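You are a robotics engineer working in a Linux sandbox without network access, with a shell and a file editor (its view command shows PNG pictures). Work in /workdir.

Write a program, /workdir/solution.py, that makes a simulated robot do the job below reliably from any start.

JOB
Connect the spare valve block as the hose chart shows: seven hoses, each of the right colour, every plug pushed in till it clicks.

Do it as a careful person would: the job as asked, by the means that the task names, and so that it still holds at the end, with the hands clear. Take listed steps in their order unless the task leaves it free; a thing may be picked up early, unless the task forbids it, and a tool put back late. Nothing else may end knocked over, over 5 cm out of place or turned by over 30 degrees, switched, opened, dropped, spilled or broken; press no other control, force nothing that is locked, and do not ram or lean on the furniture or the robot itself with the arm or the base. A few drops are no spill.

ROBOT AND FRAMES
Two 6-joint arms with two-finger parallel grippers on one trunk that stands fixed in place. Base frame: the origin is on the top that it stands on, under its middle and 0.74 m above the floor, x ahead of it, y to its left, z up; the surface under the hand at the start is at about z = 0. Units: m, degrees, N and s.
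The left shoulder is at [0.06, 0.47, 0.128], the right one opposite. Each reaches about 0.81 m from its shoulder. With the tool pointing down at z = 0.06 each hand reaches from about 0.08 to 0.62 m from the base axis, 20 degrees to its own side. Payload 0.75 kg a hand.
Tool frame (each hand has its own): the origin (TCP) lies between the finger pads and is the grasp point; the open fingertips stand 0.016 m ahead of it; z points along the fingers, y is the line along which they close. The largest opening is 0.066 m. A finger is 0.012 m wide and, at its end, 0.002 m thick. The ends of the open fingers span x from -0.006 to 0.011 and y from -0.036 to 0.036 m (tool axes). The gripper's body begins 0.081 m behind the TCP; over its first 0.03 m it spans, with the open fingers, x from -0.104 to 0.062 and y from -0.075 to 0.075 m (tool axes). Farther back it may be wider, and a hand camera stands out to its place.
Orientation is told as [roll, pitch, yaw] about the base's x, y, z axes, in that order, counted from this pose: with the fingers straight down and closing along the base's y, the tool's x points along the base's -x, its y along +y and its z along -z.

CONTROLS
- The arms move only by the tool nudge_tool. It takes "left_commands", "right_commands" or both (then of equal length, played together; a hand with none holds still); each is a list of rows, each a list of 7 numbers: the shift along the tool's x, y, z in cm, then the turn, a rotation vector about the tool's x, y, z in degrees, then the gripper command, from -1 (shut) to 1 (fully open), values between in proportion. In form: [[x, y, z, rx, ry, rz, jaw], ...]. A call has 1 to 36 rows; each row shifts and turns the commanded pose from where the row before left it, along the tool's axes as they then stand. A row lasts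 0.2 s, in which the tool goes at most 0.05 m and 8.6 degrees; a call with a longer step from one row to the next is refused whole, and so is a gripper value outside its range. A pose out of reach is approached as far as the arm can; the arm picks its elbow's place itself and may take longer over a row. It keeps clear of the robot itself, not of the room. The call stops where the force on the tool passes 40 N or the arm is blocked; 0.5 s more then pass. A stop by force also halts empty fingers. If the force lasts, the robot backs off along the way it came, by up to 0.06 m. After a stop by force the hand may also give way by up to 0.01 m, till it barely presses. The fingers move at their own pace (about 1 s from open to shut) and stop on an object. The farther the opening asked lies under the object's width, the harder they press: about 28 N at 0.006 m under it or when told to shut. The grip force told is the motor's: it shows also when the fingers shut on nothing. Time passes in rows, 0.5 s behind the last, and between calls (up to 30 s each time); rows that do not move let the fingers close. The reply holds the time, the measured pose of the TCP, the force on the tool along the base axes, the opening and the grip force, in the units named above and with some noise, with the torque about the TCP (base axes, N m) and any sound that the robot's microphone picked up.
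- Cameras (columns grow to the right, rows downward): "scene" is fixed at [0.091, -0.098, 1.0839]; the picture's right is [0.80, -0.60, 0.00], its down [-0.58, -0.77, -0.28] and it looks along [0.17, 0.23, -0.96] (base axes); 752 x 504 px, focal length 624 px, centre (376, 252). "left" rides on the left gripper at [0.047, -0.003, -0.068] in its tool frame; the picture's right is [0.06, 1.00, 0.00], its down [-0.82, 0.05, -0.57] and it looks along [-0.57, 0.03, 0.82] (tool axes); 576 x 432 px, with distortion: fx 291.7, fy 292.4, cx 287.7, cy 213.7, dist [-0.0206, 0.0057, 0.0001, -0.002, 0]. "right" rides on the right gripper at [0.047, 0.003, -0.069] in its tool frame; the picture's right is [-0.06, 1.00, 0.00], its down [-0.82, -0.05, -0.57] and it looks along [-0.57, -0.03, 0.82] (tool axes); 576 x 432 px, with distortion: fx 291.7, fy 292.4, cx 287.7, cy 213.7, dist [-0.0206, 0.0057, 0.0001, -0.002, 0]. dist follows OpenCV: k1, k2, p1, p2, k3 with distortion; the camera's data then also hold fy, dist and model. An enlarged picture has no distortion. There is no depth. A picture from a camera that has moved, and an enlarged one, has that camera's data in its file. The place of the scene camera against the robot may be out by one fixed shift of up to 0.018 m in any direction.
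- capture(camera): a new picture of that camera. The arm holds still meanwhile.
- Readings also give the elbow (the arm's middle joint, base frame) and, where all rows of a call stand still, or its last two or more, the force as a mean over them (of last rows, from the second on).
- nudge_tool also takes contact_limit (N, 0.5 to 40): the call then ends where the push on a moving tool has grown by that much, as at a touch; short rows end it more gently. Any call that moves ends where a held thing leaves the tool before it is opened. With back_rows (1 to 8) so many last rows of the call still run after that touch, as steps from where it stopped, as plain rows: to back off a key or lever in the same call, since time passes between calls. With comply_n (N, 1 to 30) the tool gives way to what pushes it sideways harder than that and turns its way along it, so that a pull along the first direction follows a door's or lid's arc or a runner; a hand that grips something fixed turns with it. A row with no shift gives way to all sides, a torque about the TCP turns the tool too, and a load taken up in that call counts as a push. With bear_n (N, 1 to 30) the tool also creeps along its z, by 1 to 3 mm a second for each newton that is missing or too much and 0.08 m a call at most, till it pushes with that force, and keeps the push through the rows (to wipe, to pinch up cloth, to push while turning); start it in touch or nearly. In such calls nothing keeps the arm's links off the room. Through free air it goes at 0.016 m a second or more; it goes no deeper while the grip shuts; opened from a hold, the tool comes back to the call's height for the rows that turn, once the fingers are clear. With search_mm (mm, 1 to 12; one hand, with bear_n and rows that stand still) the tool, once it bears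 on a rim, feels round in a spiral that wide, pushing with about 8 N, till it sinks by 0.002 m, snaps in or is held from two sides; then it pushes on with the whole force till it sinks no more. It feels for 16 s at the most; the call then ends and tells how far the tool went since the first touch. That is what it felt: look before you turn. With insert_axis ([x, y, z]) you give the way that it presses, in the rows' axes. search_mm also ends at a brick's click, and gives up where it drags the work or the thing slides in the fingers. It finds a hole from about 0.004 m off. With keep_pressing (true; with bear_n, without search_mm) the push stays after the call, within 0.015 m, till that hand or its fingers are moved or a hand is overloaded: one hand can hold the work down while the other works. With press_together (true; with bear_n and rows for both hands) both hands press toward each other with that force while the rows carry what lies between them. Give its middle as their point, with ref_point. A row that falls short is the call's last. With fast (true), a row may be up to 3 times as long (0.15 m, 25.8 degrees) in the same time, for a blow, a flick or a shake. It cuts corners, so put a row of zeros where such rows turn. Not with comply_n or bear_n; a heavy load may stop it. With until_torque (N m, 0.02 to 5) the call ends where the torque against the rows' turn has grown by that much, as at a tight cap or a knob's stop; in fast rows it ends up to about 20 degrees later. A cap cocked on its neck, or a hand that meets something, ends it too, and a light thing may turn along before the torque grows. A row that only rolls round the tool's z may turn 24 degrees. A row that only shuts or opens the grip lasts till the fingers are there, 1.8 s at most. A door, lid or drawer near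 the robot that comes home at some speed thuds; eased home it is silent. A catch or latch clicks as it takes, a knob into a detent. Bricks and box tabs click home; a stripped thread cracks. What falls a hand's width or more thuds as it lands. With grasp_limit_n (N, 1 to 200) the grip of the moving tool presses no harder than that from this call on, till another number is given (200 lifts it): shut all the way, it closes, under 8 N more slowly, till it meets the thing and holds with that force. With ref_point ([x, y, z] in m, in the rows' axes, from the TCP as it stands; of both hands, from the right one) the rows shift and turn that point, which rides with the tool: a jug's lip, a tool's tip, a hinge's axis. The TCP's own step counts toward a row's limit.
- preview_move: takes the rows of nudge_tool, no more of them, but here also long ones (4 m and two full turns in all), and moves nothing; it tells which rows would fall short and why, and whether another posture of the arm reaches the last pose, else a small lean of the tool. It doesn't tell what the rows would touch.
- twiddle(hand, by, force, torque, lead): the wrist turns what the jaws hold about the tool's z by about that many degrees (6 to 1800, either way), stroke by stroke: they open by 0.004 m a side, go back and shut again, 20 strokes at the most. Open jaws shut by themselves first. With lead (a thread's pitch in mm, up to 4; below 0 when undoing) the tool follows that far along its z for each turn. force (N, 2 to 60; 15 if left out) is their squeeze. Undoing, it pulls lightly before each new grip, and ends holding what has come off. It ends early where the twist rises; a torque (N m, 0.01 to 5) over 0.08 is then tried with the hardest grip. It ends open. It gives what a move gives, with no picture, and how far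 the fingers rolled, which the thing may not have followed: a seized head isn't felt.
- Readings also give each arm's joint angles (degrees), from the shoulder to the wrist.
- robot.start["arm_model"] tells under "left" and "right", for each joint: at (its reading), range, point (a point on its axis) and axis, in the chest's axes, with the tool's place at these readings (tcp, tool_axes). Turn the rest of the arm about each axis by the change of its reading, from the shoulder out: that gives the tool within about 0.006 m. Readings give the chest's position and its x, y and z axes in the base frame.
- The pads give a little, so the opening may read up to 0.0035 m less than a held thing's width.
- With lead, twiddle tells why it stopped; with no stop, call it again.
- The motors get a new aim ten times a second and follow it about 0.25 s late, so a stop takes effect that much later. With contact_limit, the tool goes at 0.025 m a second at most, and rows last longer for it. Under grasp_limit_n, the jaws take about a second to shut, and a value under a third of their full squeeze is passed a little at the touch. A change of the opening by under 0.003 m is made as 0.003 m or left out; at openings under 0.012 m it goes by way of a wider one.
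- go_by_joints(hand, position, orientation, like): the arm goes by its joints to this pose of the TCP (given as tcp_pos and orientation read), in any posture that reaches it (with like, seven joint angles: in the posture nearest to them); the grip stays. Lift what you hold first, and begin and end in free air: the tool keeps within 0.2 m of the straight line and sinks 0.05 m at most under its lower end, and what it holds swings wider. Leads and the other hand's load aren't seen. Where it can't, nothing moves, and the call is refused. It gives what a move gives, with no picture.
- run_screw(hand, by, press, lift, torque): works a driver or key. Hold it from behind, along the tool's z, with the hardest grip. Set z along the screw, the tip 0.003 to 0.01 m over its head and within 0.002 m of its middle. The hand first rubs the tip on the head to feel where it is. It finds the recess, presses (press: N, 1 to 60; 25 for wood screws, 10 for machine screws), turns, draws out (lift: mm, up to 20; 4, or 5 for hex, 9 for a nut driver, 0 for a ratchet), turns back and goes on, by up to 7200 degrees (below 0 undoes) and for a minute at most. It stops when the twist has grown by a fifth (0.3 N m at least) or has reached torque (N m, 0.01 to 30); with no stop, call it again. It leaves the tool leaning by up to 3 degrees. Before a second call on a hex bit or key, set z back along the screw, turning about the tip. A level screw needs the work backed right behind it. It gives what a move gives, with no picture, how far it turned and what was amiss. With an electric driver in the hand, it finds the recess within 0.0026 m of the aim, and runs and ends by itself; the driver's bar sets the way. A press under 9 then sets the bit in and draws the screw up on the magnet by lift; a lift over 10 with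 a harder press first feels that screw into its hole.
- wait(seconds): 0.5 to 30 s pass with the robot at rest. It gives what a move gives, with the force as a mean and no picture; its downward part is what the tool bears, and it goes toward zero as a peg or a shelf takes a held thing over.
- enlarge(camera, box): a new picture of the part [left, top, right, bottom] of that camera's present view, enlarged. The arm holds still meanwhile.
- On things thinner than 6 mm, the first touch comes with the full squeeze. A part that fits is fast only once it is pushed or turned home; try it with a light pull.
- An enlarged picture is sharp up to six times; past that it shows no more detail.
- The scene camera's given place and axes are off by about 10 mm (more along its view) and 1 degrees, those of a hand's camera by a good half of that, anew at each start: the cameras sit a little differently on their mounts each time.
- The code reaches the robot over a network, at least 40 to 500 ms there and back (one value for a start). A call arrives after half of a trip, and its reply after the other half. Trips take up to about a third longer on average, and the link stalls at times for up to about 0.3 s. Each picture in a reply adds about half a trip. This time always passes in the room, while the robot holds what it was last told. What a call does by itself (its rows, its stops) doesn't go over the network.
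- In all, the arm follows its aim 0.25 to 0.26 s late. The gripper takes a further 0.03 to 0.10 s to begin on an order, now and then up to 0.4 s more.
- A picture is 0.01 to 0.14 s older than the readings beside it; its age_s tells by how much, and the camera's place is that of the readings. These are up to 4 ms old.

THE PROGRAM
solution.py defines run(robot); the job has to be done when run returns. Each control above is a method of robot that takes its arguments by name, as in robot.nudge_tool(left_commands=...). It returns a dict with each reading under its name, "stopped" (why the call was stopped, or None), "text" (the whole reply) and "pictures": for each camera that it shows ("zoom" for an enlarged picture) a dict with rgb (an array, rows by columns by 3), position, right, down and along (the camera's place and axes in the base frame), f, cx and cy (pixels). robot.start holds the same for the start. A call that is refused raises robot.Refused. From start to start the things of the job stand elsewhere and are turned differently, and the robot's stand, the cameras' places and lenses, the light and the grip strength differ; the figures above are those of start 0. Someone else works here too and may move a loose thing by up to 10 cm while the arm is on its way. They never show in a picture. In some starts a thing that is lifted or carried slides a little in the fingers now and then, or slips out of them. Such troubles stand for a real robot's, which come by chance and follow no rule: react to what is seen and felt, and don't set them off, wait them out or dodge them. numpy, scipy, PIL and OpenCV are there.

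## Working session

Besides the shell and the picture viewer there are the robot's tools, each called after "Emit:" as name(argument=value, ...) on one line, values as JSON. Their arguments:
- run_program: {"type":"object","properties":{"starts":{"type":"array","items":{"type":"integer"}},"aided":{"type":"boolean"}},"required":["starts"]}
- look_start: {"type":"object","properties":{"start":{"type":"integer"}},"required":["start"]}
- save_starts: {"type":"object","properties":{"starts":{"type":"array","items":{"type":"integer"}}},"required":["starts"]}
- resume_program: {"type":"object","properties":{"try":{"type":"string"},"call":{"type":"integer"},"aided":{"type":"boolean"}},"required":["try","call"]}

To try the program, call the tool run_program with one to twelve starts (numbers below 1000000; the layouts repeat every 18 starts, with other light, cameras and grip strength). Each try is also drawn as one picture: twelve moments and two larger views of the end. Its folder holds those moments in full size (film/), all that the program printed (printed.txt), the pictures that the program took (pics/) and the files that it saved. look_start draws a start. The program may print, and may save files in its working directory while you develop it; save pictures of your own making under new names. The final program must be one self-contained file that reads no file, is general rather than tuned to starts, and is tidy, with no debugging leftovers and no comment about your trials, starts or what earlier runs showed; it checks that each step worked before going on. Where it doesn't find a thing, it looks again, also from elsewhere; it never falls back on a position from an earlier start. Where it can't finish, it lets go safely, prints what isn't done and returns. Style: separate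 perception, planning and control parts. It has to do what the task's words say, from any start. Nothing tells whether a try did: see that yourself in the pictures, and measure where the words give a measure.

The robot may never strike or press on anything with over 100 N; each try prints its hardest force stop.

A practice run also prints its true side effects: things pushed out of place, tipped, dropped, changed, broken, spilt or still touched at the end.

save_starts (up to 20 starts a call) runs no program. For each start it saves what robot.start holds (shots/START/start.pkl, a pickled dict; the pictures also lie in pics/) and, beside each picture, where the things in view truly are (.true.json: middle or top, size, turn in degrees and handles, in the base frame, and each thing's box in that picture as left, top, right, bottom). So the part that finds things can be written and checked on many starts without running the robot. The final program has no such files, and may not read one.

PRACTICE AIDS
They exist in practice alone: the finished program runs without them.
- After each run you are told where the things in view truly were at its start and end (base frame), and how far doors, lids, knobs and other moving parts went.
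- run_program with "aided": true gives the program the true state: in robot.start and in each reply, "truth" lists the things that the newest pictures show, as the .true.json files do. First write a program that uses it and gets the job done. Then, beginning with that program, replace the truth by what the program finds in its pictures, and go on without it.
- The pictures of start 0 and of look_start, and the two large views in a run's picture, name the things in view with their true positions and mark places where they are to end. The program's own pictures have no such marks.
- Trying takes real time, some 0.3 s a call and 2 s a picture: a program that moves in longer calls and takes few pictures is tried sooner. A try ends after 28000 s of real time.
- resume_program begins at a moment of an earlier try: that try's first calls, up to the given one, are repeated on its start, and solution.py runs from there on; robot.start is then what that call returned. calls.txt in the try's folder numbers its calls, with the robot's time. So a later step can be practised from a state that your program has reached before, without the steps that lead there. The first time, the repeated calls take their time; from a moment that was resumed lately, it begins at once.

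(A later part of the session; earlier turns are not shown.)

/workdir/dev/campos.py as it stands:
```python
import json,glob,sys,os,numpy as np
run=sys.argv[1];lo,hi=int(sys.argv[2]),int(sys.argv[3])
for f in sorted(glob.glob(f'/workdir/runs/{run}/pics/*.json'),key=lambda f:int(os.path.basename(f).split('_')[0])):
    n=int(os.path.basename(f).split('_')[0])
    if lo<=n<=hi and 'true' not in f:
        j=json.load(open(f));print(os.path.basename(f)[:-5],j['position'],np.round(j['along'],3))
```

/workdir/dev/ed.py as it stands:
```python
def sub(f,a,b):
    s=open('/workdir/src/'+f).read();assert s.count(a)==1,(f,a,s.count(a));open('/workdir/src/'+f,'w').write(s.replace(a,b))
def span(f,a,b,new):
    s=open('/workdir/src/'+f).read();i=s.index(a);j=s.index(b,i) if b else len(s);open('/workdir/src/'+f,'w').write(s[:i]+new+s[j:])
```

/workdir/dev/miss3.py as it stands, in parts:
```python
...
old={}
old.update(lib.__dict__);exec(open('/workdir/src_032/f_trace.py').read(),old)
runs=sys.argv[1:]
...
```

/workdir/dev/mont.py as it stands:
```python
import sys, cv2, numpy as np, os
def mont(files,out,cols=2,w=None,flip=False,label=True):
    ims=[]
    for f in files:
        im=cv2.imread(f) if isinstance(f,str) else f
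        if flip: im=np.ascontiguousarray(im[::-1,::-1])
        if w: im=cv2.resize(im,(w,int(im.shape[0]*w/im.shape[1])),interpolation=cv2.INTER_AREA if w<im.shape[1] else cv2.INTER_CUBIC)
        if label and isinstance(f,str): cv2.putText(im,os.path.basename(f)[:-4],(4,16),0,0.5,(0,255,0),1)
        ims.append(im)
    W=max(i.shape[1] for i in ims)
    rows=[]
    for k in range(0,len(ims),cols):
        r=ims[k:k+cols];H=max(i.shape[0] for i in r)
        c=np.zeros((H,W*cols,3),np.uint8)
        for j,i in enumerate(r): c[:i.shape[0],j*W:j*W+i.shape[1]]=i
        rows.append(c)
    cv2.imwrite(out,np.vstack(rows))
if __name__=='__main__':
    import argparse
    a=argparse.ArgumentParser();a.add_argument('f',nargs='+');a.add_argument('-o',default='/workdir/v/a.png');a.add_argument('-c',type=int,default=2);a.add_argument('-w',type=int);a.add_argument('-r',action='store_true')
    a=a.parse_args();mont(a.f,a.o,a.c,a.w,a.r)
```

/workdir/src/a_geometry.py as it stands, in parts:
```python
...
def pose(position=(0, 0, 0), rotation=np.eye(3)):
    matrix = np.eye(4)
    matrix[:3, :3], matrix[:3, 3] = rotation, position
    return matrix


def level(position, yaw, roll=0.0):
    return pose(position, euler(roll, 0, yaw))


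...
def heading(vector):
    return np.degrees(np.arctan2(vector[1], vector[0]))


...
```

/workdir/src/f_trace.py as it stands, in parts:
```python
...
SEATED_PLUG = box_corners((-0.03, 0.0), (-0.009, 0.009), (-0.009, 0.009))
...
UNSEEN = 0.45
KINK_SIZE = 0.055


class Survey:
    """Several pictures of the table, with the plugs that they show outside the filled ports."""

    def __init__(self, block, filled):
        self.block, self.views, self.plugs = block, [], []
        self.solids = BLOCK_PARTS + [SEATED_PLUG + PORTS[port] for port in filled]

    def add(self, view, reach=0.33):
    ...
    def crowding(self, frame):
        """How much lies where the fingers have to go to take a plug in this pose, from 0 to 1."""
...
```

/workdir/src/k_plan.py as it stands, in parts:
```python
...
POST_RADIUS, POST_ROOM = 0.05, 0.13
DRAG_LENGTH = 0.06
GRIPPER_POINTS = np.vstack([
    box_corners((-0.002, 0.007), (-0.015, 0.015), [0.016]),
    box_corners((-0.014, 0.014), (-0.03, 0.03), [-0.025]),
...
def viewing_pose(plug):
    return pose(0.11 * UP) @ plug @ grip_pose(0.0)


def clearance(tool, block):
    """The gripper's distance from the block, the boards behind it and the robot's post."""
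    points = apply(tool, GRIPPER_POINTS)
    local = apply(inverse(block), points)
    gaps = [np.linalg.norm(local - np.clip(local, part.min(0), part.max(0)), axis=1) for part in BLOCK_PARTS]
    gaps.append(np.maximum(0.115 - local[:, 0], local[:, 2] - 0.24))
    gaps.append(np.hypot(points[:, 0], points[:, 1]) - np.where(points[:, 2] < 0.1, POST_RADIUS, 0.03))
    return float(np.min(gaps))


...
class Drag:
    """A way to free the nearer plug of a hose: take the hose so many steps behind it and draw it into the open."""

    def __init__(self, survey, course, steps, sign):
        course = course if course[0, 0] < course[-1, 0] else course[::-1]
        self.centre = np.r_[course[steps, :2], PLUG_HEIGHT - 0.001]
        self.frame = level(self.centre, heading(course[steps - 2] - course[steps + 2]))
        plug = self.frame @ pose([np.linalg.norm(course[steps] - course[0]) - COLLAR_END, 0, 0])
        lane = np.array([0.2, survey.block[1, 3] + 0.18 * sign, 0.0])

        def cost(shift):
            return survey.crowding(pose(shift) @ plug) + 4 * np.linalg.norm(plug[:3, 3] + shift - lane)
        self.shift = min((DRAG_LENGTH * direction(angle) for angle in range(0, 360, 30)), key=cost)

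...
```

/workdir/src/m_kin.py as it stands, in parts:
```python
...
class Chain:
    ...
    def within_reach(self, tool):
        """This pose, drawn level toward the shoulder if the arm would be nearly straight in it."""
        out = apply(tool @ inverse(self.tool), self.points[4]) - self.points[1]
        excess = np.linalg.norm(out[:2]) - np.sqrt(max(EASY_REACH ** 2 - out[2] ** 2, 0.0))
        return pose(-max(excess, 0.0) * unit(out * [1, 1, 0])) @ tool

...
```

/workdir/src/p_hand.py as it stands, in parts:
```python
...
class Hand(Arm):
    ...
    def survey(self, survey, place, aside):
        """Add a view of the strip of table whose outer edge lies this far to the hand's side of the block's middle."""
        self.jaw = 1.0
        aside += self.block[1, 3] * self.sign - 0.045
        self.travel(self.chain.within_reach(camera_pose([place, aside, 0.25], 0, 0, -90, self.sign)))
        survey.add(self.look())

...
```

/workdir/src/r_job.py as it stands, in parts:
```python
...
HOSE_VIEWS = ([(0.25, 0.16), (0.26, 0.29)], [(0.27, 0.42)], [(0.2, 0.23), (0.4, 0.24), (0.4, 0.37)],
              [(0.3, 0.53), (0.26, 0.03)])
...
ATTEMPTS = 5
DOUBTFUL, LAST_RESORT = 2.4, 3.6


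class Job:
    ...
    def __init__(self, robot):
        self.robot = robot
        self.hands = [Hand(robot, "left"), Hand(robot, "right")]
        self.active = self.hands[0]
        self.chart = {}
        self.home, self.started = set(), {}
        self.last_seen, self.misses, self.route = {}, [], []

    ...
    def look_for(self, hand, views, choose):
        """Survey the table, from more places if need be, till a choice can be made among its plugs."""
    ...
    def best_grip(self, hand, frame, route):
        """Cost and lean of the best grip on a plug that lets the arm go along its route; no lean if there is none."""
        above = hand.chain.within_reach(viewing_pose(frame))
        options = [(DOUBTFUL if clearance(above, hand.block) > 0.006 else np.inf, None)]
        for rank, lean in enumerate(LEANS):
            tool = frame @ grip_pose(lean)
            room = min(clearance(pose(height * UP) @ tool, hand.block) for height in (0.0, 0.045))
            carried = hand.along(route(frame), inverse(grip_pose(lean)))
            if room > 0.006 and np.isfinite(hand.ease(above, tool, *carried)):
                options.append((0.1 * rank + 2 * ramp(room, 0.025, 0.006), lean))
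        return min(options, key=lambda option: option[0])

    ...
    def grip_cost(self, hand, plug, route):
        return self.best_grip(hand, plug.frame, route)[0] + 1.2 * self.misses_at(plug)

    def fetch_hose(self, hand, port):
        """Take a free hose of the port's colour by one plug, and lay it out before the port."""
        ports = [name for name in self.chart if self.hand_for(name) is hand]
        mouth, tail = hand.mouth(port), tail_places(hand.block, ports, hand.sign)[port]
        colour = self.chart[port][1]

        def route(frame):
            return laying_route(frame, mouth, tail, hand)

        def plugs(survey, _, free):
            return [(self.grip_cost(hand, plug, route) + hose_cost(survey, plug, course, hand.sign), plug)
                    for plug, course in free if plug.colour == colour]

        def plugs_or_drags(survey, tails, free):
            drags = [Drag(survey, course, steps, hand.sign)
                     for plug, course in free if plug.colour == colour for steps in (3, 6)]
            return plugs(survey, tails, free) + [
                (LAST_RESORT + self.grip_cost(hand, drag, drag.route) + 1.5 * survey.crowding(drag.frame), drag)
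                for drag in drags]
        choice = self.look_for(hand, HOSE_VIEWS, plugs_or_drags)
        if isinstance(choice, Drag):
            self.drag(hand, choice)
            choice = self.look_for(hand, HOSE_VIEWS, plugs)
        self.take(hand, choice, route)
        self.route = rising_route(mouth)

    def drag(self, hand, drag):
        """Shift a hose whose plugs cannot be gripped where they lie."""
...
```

View /workdir/v/a.png

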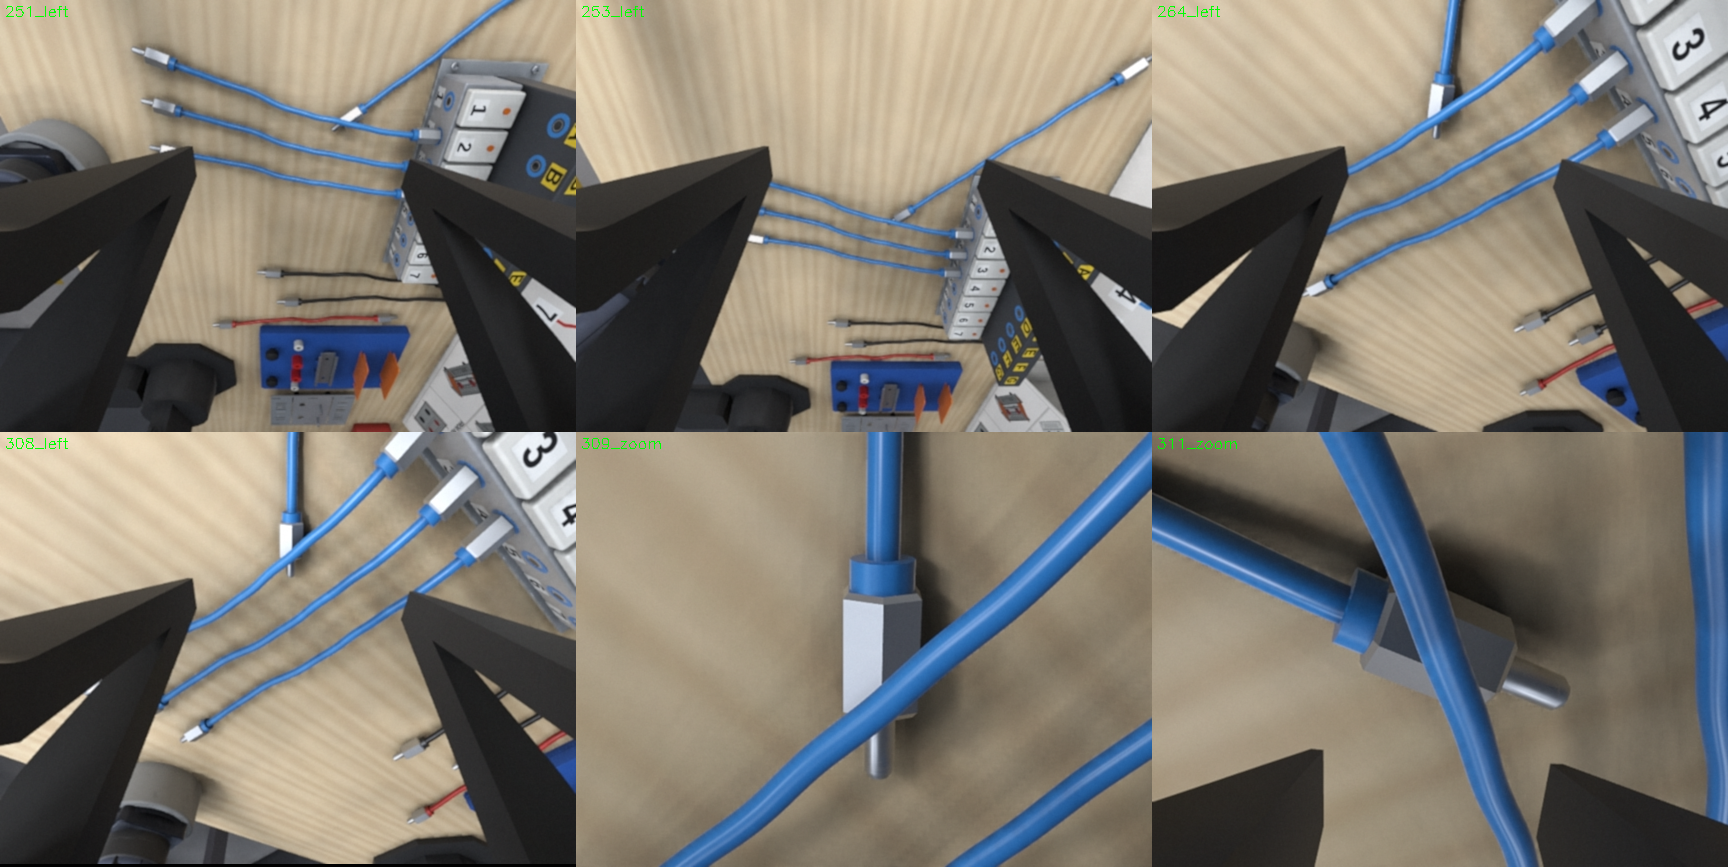

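```bash
cd /workdir; ls runs/039_start52/pics | grep png | sed -n '1,62p' | tr '\n' ' '; cd dev;  python campos.py 039_start52 20 200 | grep -v zoom
```

```text
000_left.png 000_right.png 000_scene.png 004_right.png 006_right.png 009_right.png 011_right.png 014_right.png 016_right.png 020_left.png 023_left.png 025_left.png 028_left.png 030_left.png 033_left.png 035_left.png 038_left.png 039_zoom.png 041_zoom.png 058_zoom.png 076_zoom.png 079_zoom.png 095_zoom.png 1003_zoom.png 1007_left.png 1009_left.png 1011_left.png 1013_left.png 1015_left.png 1017_left.png 1019_left.png 1020_zoom.png 1022_zoom.png 1035_zoom.png 1054_zoom.png 1057_zoom.png 1073_zoom.png 1077_left.png 1079_left.png 1081_left.png 1082_zoom.png 1084_zoom.png 1098_left.png 1100_left.png 1102_left.png 1103_zoom.png 1105_zoom.png 1117_zoom.png 112_zoom.png 1133_zoom.png 1136_zoom.png 1148_zoom.png 117_left.png 119_left.png 122_left.png 123_zoom.png 126_zoom.png 141_zoom.png 158_zoom.png 161_zoom.png 180_zoom.png 184_left.png 020_left [0.1598, 0.1279, 0.1663] [ 0.935 -0.344 -0.085]
023_left [0.1988, 0.1766, 0.1733] [ 0.677 -0.484 -0.554]
025_left [0.2307, 0.0383, 0.2366] [ 0.65   0.019 -0.759]
028_left [0.2313, 0.0291, 0.141] [ 0.91  -0.22  -0.352]
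030_left [0.208, -0.0109, 0.1119] [ 0.798  0.51  -0.322]
033_left [0.2388, 0.148, 0.317] [ 0.038 -0.638 -0.769]
035_left [0.2523, 0.2759, 0.3136] [ 0.051 -0.641 -0.766]
038_left [0.2947, 0.1405, 0.1972] [-0.569 -0.218 -0.793]
117_left [0.2407, 0.149, 0.317] [ 0.036 -0.636 -0.77 ]
119_left [0.2544, 0.2784, 0.3173] [ 0.054 -0.648 -0.76 ]
122_left [0.2542, 0.1952, 0.1984] [-0.585 -0.151 -0.796]
184_left [0.2401, 0.1499, 0.3155] [ 0.038 -0.639 -0.768]
187_left [0.2552, 0.2798, 0.3151] [ 0.054 -0.647 -0.76 ]
189_left [0.2685, 0.4106, 0.3134] [ 0.081 -0.65  -0.756]
191_left [0.1873, 0.3115, 0.1955] [-0.582 -0.079 -0.809]
```

```bash
cd /workdir; P=runs/039_start52/pics; python dev/mont.py $P/000_scene.png $P/035_left.png $P/119_left.png $P/187_left.png $P/262_left.png $P/344_left.png -c 3 -w 576
```

```text
(no output)
```

View /workdir/v/a.png

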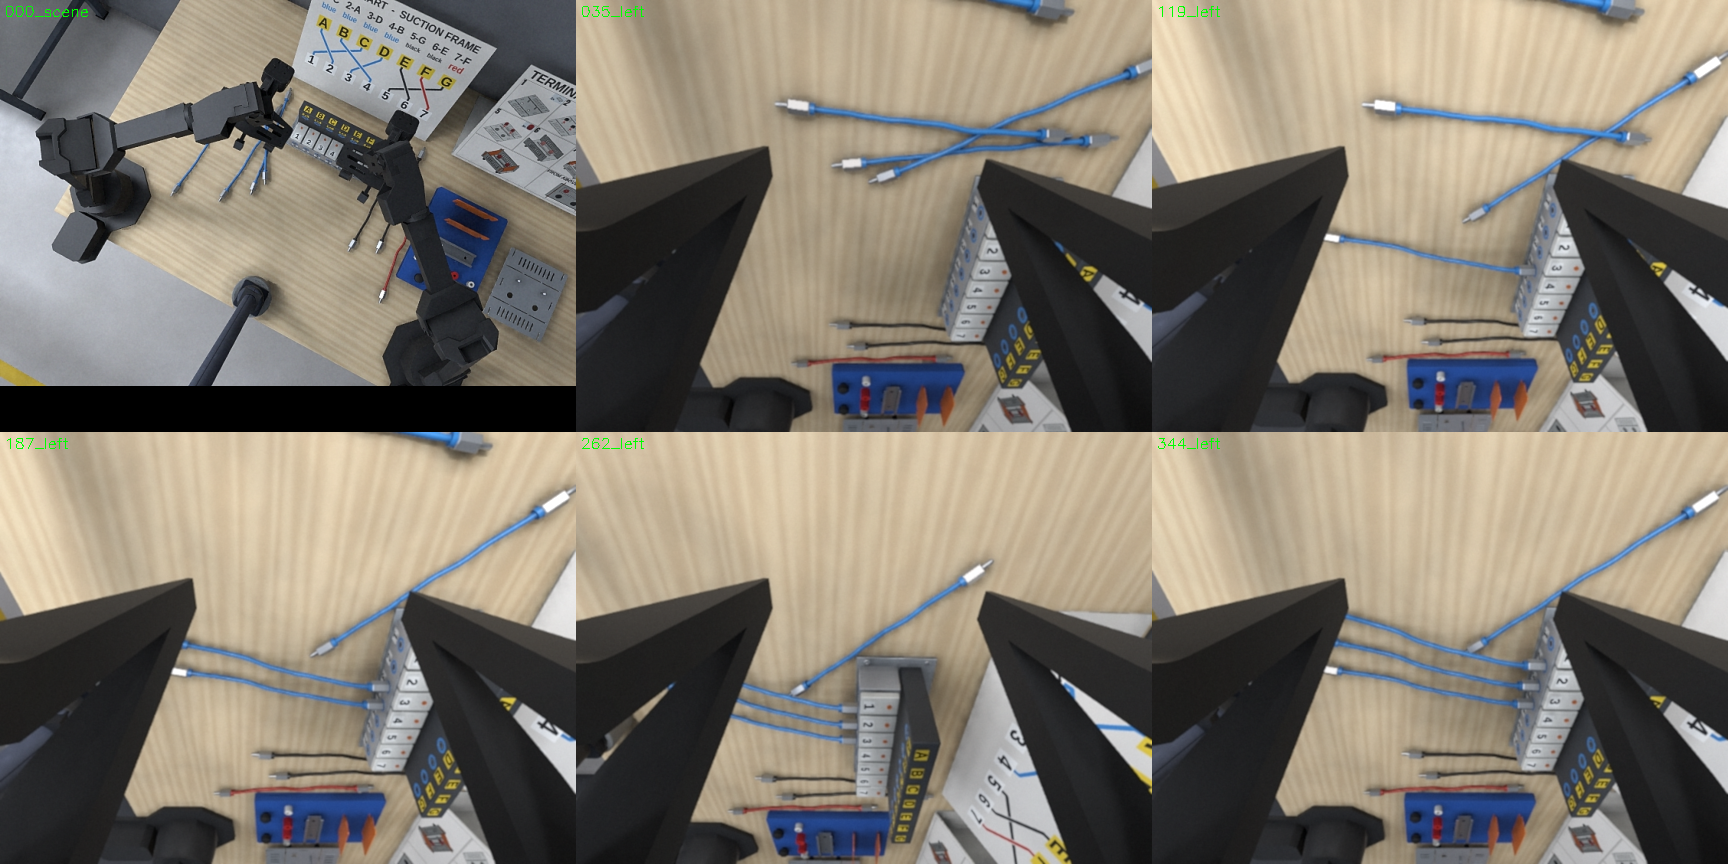

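```bash
cd /workdir; sed -n '288,300p' runs/039_start52/calls.txt; cat > solution.py <<'E'
def run(robot):
    print(robot.start["text"][:1500])
    robot.capture(camera="left")
    robot.capture(camera="scene")
E
```

```text
288 449.4 s nudge_tool
289 449.6 s capture
290 455.3 s nudge_tool
291 457.3 s nudge_tool
292 458.4 s nudge_tool
293 459.6 s nudge_tool
294 460.8 s nudge_tool
295 461.9 s nudge_tool
296 463.2 s nudge_tool
297 464.3 s nudge_tool
298 466.0 s nudge_tool
299 469.3 s nudge_tool
300 469.6 s capture
```

Emit:
resume_program(try="039_start52", call=296)

```text
start 52: the program ran to its end; ended at 464 s after 2 calls; force stops 4, the hardest at 40 N; side effects: none; picture: runs/045_start52/film.png
truly, at the start (base frame, m): blue air hose middle [0.288, 0.302, 0.004]; hose plug middle [0.148, 0.318, 0.007], turned -96.0 degrees; hose plug middle [0.428, 0.286, 0.007], turned -97.0 degrees; blue air hose middle [0.335, 0.182, 0.008]; hose plug middle [0.195, 0.196, 0.007], turned -97.0 degrees; hose plug middle [0.476, 0.174, 0.008], turned -91.0 degrees; blue air hose middle [0.417, 0.182, 0.006]; hose plug middle [0.291, 0.118, 0.008], turned -63.0 degrees; hose plug middle [0.542, 0.246, 0.007], turned -63.0 degrees; blue air hose middle [0.39, 0.151, 0.004]; hose plug middle [0.25, 0.133, 0.007], turned -83.0 degrees; hose plug middle [0.529, 0.17, 0.007], turned -82.0 degrees; black air hose middle [0.376, -0.182, 0.004]; hose plug middle [0.236, -0.172, 0.007], turned -95.0 degrees; hose plug middle [0.517, -0.194, 0.007], turned -95.0 degrees; black air hose middle [0.407, -0.234, 0.004]
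truly, at the end (base frame, m): blue air hose middle [0.261, 0.073, 0.017]; hose plug middle [0.399, 0.053, 0.034], turned 89.0 degrees; hose plug middle [0.127, 0.112, 0.007], turned 71.0 degrees; blue air hose middle [0.261, 0.035, 0.016]; hose plug middle [0.399, 0.019, 0.034], turned 90.0 degrees; hose plug middle [0.124, 0.067, 0.007], turned 74.0 degrees; blue air hose middle [0.427, 0.15, 0.004]; hose plug middle [0.318, 0.059, 0.007], turned -51.0 degrees; hose plug middle [0.532, 0.243, 0.007], turned -47.0 degrees; blue air hose middle [0.26, -0.005, 0.016]; hose plug middle [0.399, -0.015, 0.034], turned 90.0 degrees; hose plug middle [0.122, 0.019, 0.007], turned 78.0 degrees; black air hose middle [0.376, -0.182, 0.004]; hose plug middle [0.236, -0.172, 0.007], turned -95.0 degrees; hose plug middle [0.517, -0.194, 0.007], turned -95.0 degrees; black air hose middle [0.407, -0.234, 0.004]
time_s: 463.2
left_tcp_pos: [0.3555, 0.0838, 0.0298]
left_orientation: [3.2, -17.1, -133.4]
left_force: [1.0, -0.5, 18.3]
left_ft_torque: [-0.02, -0.86, 0.22]
left_finger_gap: 0.0254
left_grip_force: 0.0
left_joint angles: [45.7, 30.2, 0.0, 86.9, 19.5, 60.3, -96.6]
left_elbow: [0.2011, 0.3248, 0.3571]
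right_tcp_pos: [0.2058, -0.4252, 0.3017]
right_orientation: [-0.8, -2.6, 20.3]
right_force: [-0.5, 0.4, 0.0]
right_ft_torque: [0.0, 0.0, 0.01]
right_finger_gap: 0.0659
right_grip_force: 0.1
right_joint angles: [17.9, -38.3, 0.0, 108.7, -0.7, 107.0, -2.7]
right_elbow: [-0.072, -0.5128, 0.4]
left joints allow a turn about the tool's z of: [70.0, -270.0]
chest position: [-0.0001, 0.0, 0.1279]
chest axes: [[1.0, 0.0, 0.0002], [0.0, 1.0, 0.0], [-0.0002, 0.0, 1.0]]
stops so far: 4, the hardest at 40 N
```

```bash
cd /workdir; ls runs/045_start52/pics; P=runs/045_start52/pics; python dev/mont.py $(ls $P/*left.png | tail -1) $(ls $P/*scene.png | tail -1) -c 2 -w 800
```

```text
340_left.json
340_left.png
341_scene.json
341_scene.png
```

View /workdir/v/a.png

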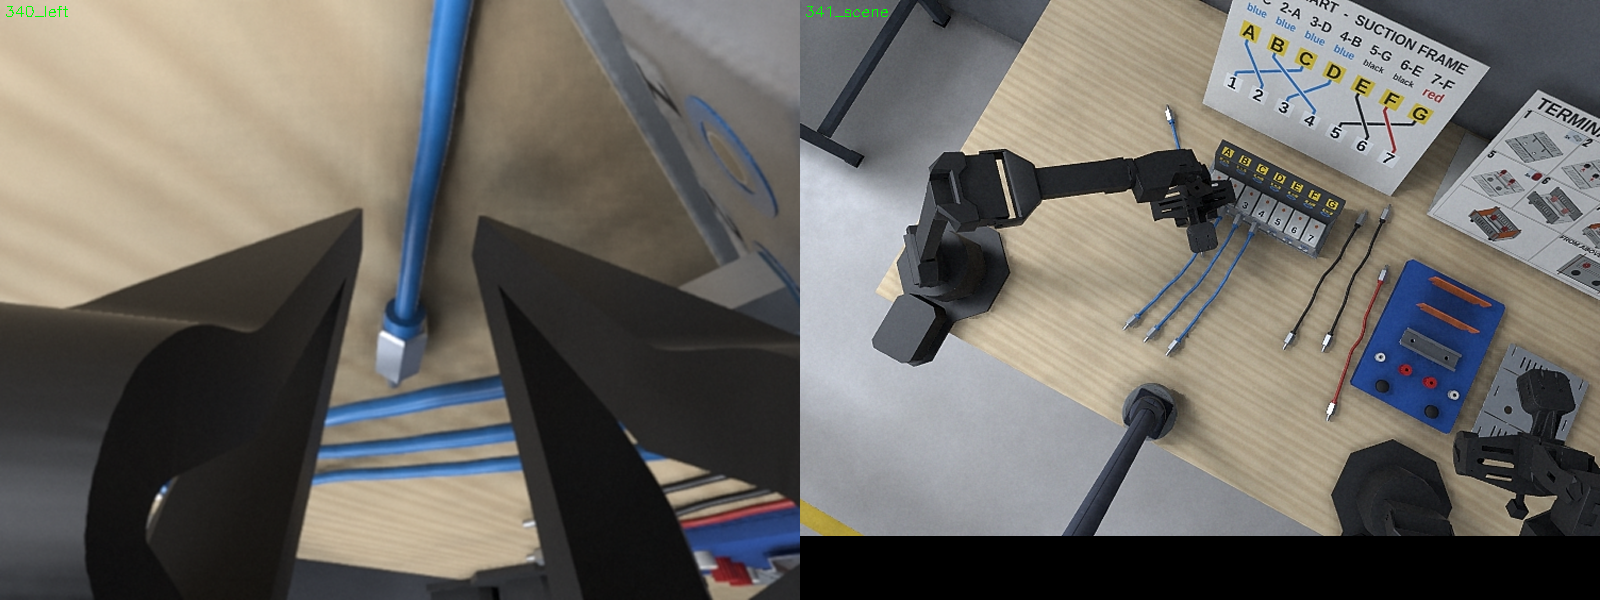

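```bash
cd /workdir/dev; python - <<'E'
from ed import *
sub('f_trace.py','''KINK_SIZE = 0.055

''','''KINK_SIZE = 0.055


def solids(filled):
    """The corners, in the block's frame, of its parts and of the plugs in these ports."""
    return BLOCK_PARTS + [SEATED_PLUG + PORTS[port] for port in filled]

''')
sub('f_trace.py','''        self.solids = BLOCK_PARTS + [SEATED_PLUG + PORTS[port] for port in filled]
''','''        self.solids = solids(filled)
''')
sub('k_plan.py','''def clearance(tool, block):
    """The gripper's distance from the block, the boards behind it and the robot's post."""''','''def clearance(tool, block, filled):
    """The gripper's distance from the block and its plugs, the boards behind it and the robot's post."""''')
sub('k_plan.py','axis=1) for part in BLOCK_PARTS]','axis=1) for part in solids(filled)]')
span('k_plan.py','    def __init__(self, survey, course, steps, sign):','        lane = ','''    def __init__(self, survey, course, steps, about, sign):
        course = course if course[0, 0] < course[-1, 0] else course[::-1]
        self.centre = np.r_[course[steps, :2], PLUG_HEIGHT - 0.001]
        self.frame = level(self.centre, heading(course[steps - 2] - course[steps + 2]) + about)
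        self.cost = 1.5 * survey.crowding(self.frame) + 0.04 * steps
        plug = level(np.r_[course[0, :2], PLUG_HEIGHT], heading(course[0] - course[2])) @ pose([-COLLAR_END, 0, 0])
''')
sub('r_job.py','''        above = hand.chain.within_reach(viewing_pose(frame))
        options = [(DOUBTFUL if clearance(above, hand.block) > 0.006 else np.inf, None)]''','''        above = hand.chain.within_reach(viewing_pose(frame))
        options = [(DOUBTFUL if clearance(above, hand.block, self.filled) > 0.006 else np.inf, None)]''')
sub('r_job.py','@ tool, hand.block) for height','@ tool, hand.block, self.filled) for height')
span('r_job.py','            drags = [Drag(','        choice = self.look_for(hand, HOSE_VIEWS, plugs_or','''            options = plugs(survey, tails, free)
            if any(cost < LAST_RESORT for cost, _ in options):
                return options
            drags = [Drag(survey, course, steps, about, hand.sign) for plug, course in free if plug.colour == colour
                     for steps in (3, 6, 12, 20) for about in (0, 180)]
            return options + [(LAST_RESORT + drag.cost + self.grip_cost(hand, drag, drag.route), drag) for drag in drags]
''')
E
cd ..; awk 'length>120{print FILENAME": "FNR}' src/*.py; cat dev/lib.py; cat dev/exp.py | head -60
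```

```text
src/r_job.py: 109
import glob,json,pickle,sys,os,time
sys.path.insert(0,'/workdir/dev')
for _f in sorted(glob.glob('/workdir/src/[a-y]_*.py')): exec(compile(open(_f).read(),_f,'exec'))
from mont import mont
from plot import plot,grid
np.set_printoptions(precision=4,suppress=True,linewidth=160)
def load(path):
    p=json.load(open(path[:-4]+'.json'));p['rgb']=cv2.imread(path)[...,::-1];return View(p)
def bgr(v): return np.ascontiguousarray(np.clip(v.rgb if hasattr(v,'rgb') else v,0,255).astype(np.uint8)[...,::-1])
def rpy(R): return Rotation.from_matrix(R).as_euler('xyz',degrees=True)
def drawblock(im,v,B,good=()):
    for m in MARKS:
        p=v.pixels(apply(B,m.centre))
        if v.shows(p): cv2.circle(im,tuple(np.round(p*8).astype(int)),16,(0,255,0) if m in good else (0,0,255),-1,cv2.LINE_AA,3)
    return im
from lib import *
from kin import Log
def TP(p,r=0,pi=0,y=0): return pose(p,euler(r,pi,y)@TOOL_DOWN)
def show(a,tag=''):
    T=a.tool;print(tag,a.reply['time_s'],T[:3,3],rpy(T[:3,:3]@TOOL_DOWN).round(1),'F',a.force,'gap',a.gap,a.reply['stopped'],extra(a.reply))
def extra(o): return [l for l in o['text'].split('\n') if not l.startswith(('left_','right_','time_s','chest','left joints','right joints','truth'))]
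def calibrate(A,verbose=False):
    s=A.sign;c=Calibration(A);log=[]
    for p,e in [([0.24,0.10,0.16],[0,-50,-22]),([0.22,0.03,0.14],[0,-45,0]),([0.22,-0.02,0.14],[-10,-30,0])]:
        A.move(TP([p[0],p[1]*s,p[2]],e[0]*s,e[1],e[2]*s),shift=0.045,degrees=8,still=2);v=A.look();r=find_block(v)
        log.append(len(r[1]) if r else 0)
        if r: break
    c.add(v,r[0])
    for p,e in [([-0.14,0.15,0.09],[0,-20,-40]),([-0.11,0.06,0.14],[0,-8,0]),([-0.09,0.03,0.08],[-20,-35,0]),([-0.12,0.05,0.06],[10,-40,20])]:
        for dy in (0,0.02,0.04,0.06,0.08):
            try: path=A.solve([c.block@TP([p[0],(p[1]+dy)*s,p[2]],e[0]*s,e[1],e[2]*s)],0.045,8)
            except OutOfReach: continue
            if path[-1][2]>np.radians(40): break
        A.follow(path,still=2);v=A.look()
        g=inverse(v.camera)@c.block;r=track_block(v,g)
        if r and len(r[1])>=12:
            d=difference(r[0],g);log.append((len(r[1]),round(np.linalg.norm(d[:3])*1000,1)));c.add(v,r[0])
        else: log.append(None)
    c.log=log
    if verbose: print(A.side,log,'offs',np.degrees(A.offsets).round(1),'mount',A.mount_error,'block',c.block[:3,3],rpy(c.block[:3,:3]))
    return c
def plugs(o): return [t for t in o['truth'] if t['name']=='hose plug'] if isinstance(o['truth'],list) else [t for t in o['truth']['things'] if t['name']=='hose plug']
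def state(*a): pickle.dump(a,open('state.pkl','wb'))
def grasp_pose(P,yaw,lean=22,back=0.006): return pose(P,euler(0,0,yaw))@pose([-back,0,0])@TP([0,0,0],0,-lean,0)@pose([0,0,-0.011])
def truth(o):
    t=o['truth'];t=t if isinstance(t,list) else t['things']
    return [(x['centre'],x['yaw'],x['tilt']) for x in t if x['name']=='hose plug']
def scene(robot,P,r=120):
    sc=View(robot.start['pictures']['scene']) if 'scene' in robot.start['pictures'] else robot.sc
    p=sc.pixels(apply(inverse(sc.reported),P))
    return robot.enlarge(camera='scene',box=[max(0,int(p[0]-r)),max(0,int(p[1]-r*.67)),min(752,int(p[0]+r)),min(504,int(p[1]+r*.67))])
def restore(robot,d):
    A=Arm.__new__(Arm);A.__dict__.update(d);A.robot=robot;return A
def keep(A): return {k:v for k,v in A.__dict__.items() if k!='robot'}
def near(o,P):
    t=truth(o);return min(t,key=lambda x:np.linalg.norm(np.array(x[0])-P)) if t else None
def snd(o): return [l[:90] for l in extra(o) if 'stops so far' not in l]
def line(a,tag=''):
    T=a.tool;print(tag,(T[:3,3]*1000).round(1),rpy(T[:3,:3]@TOOL_DOWN).round(1),'F',a.force,'gap',a.gap,snd(a.reply))
```

```bash
cd /workdir/dev; python - <<'E'
from ed import *
sub('r_job.py','''            return options + [(LAST_RESORT + drag.cost + self.grip_cost(hand, drag, drag.route), drag) for drag in drags]
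''','''            return options + [(drag.cost + self.grip_cost(hand, drag, drag.route), drag) for drag in drags]
''')
sub('k_plan.py','self.cost = 1.5 * survey','self.cost = LAST_RESORT + 1.5 * survey')
sub('r_job.py','DOUBTFUL, LAST_RESORT = 2.4, 3.6\n','')
sub('k_plan.py','DRAG_LENGTH = 0.06\n','DRAG_LENGTH = 0.06\nDOUBTFUL, LAST_RESORT = 2.4, 3.6  # costs of a choice\n')
E
cd ..; python -c "
import sys;sys.path.insert(0,'dev')
import spy;print('ok')"; cp dev/driver.py solution.py
```

```text
ok
```

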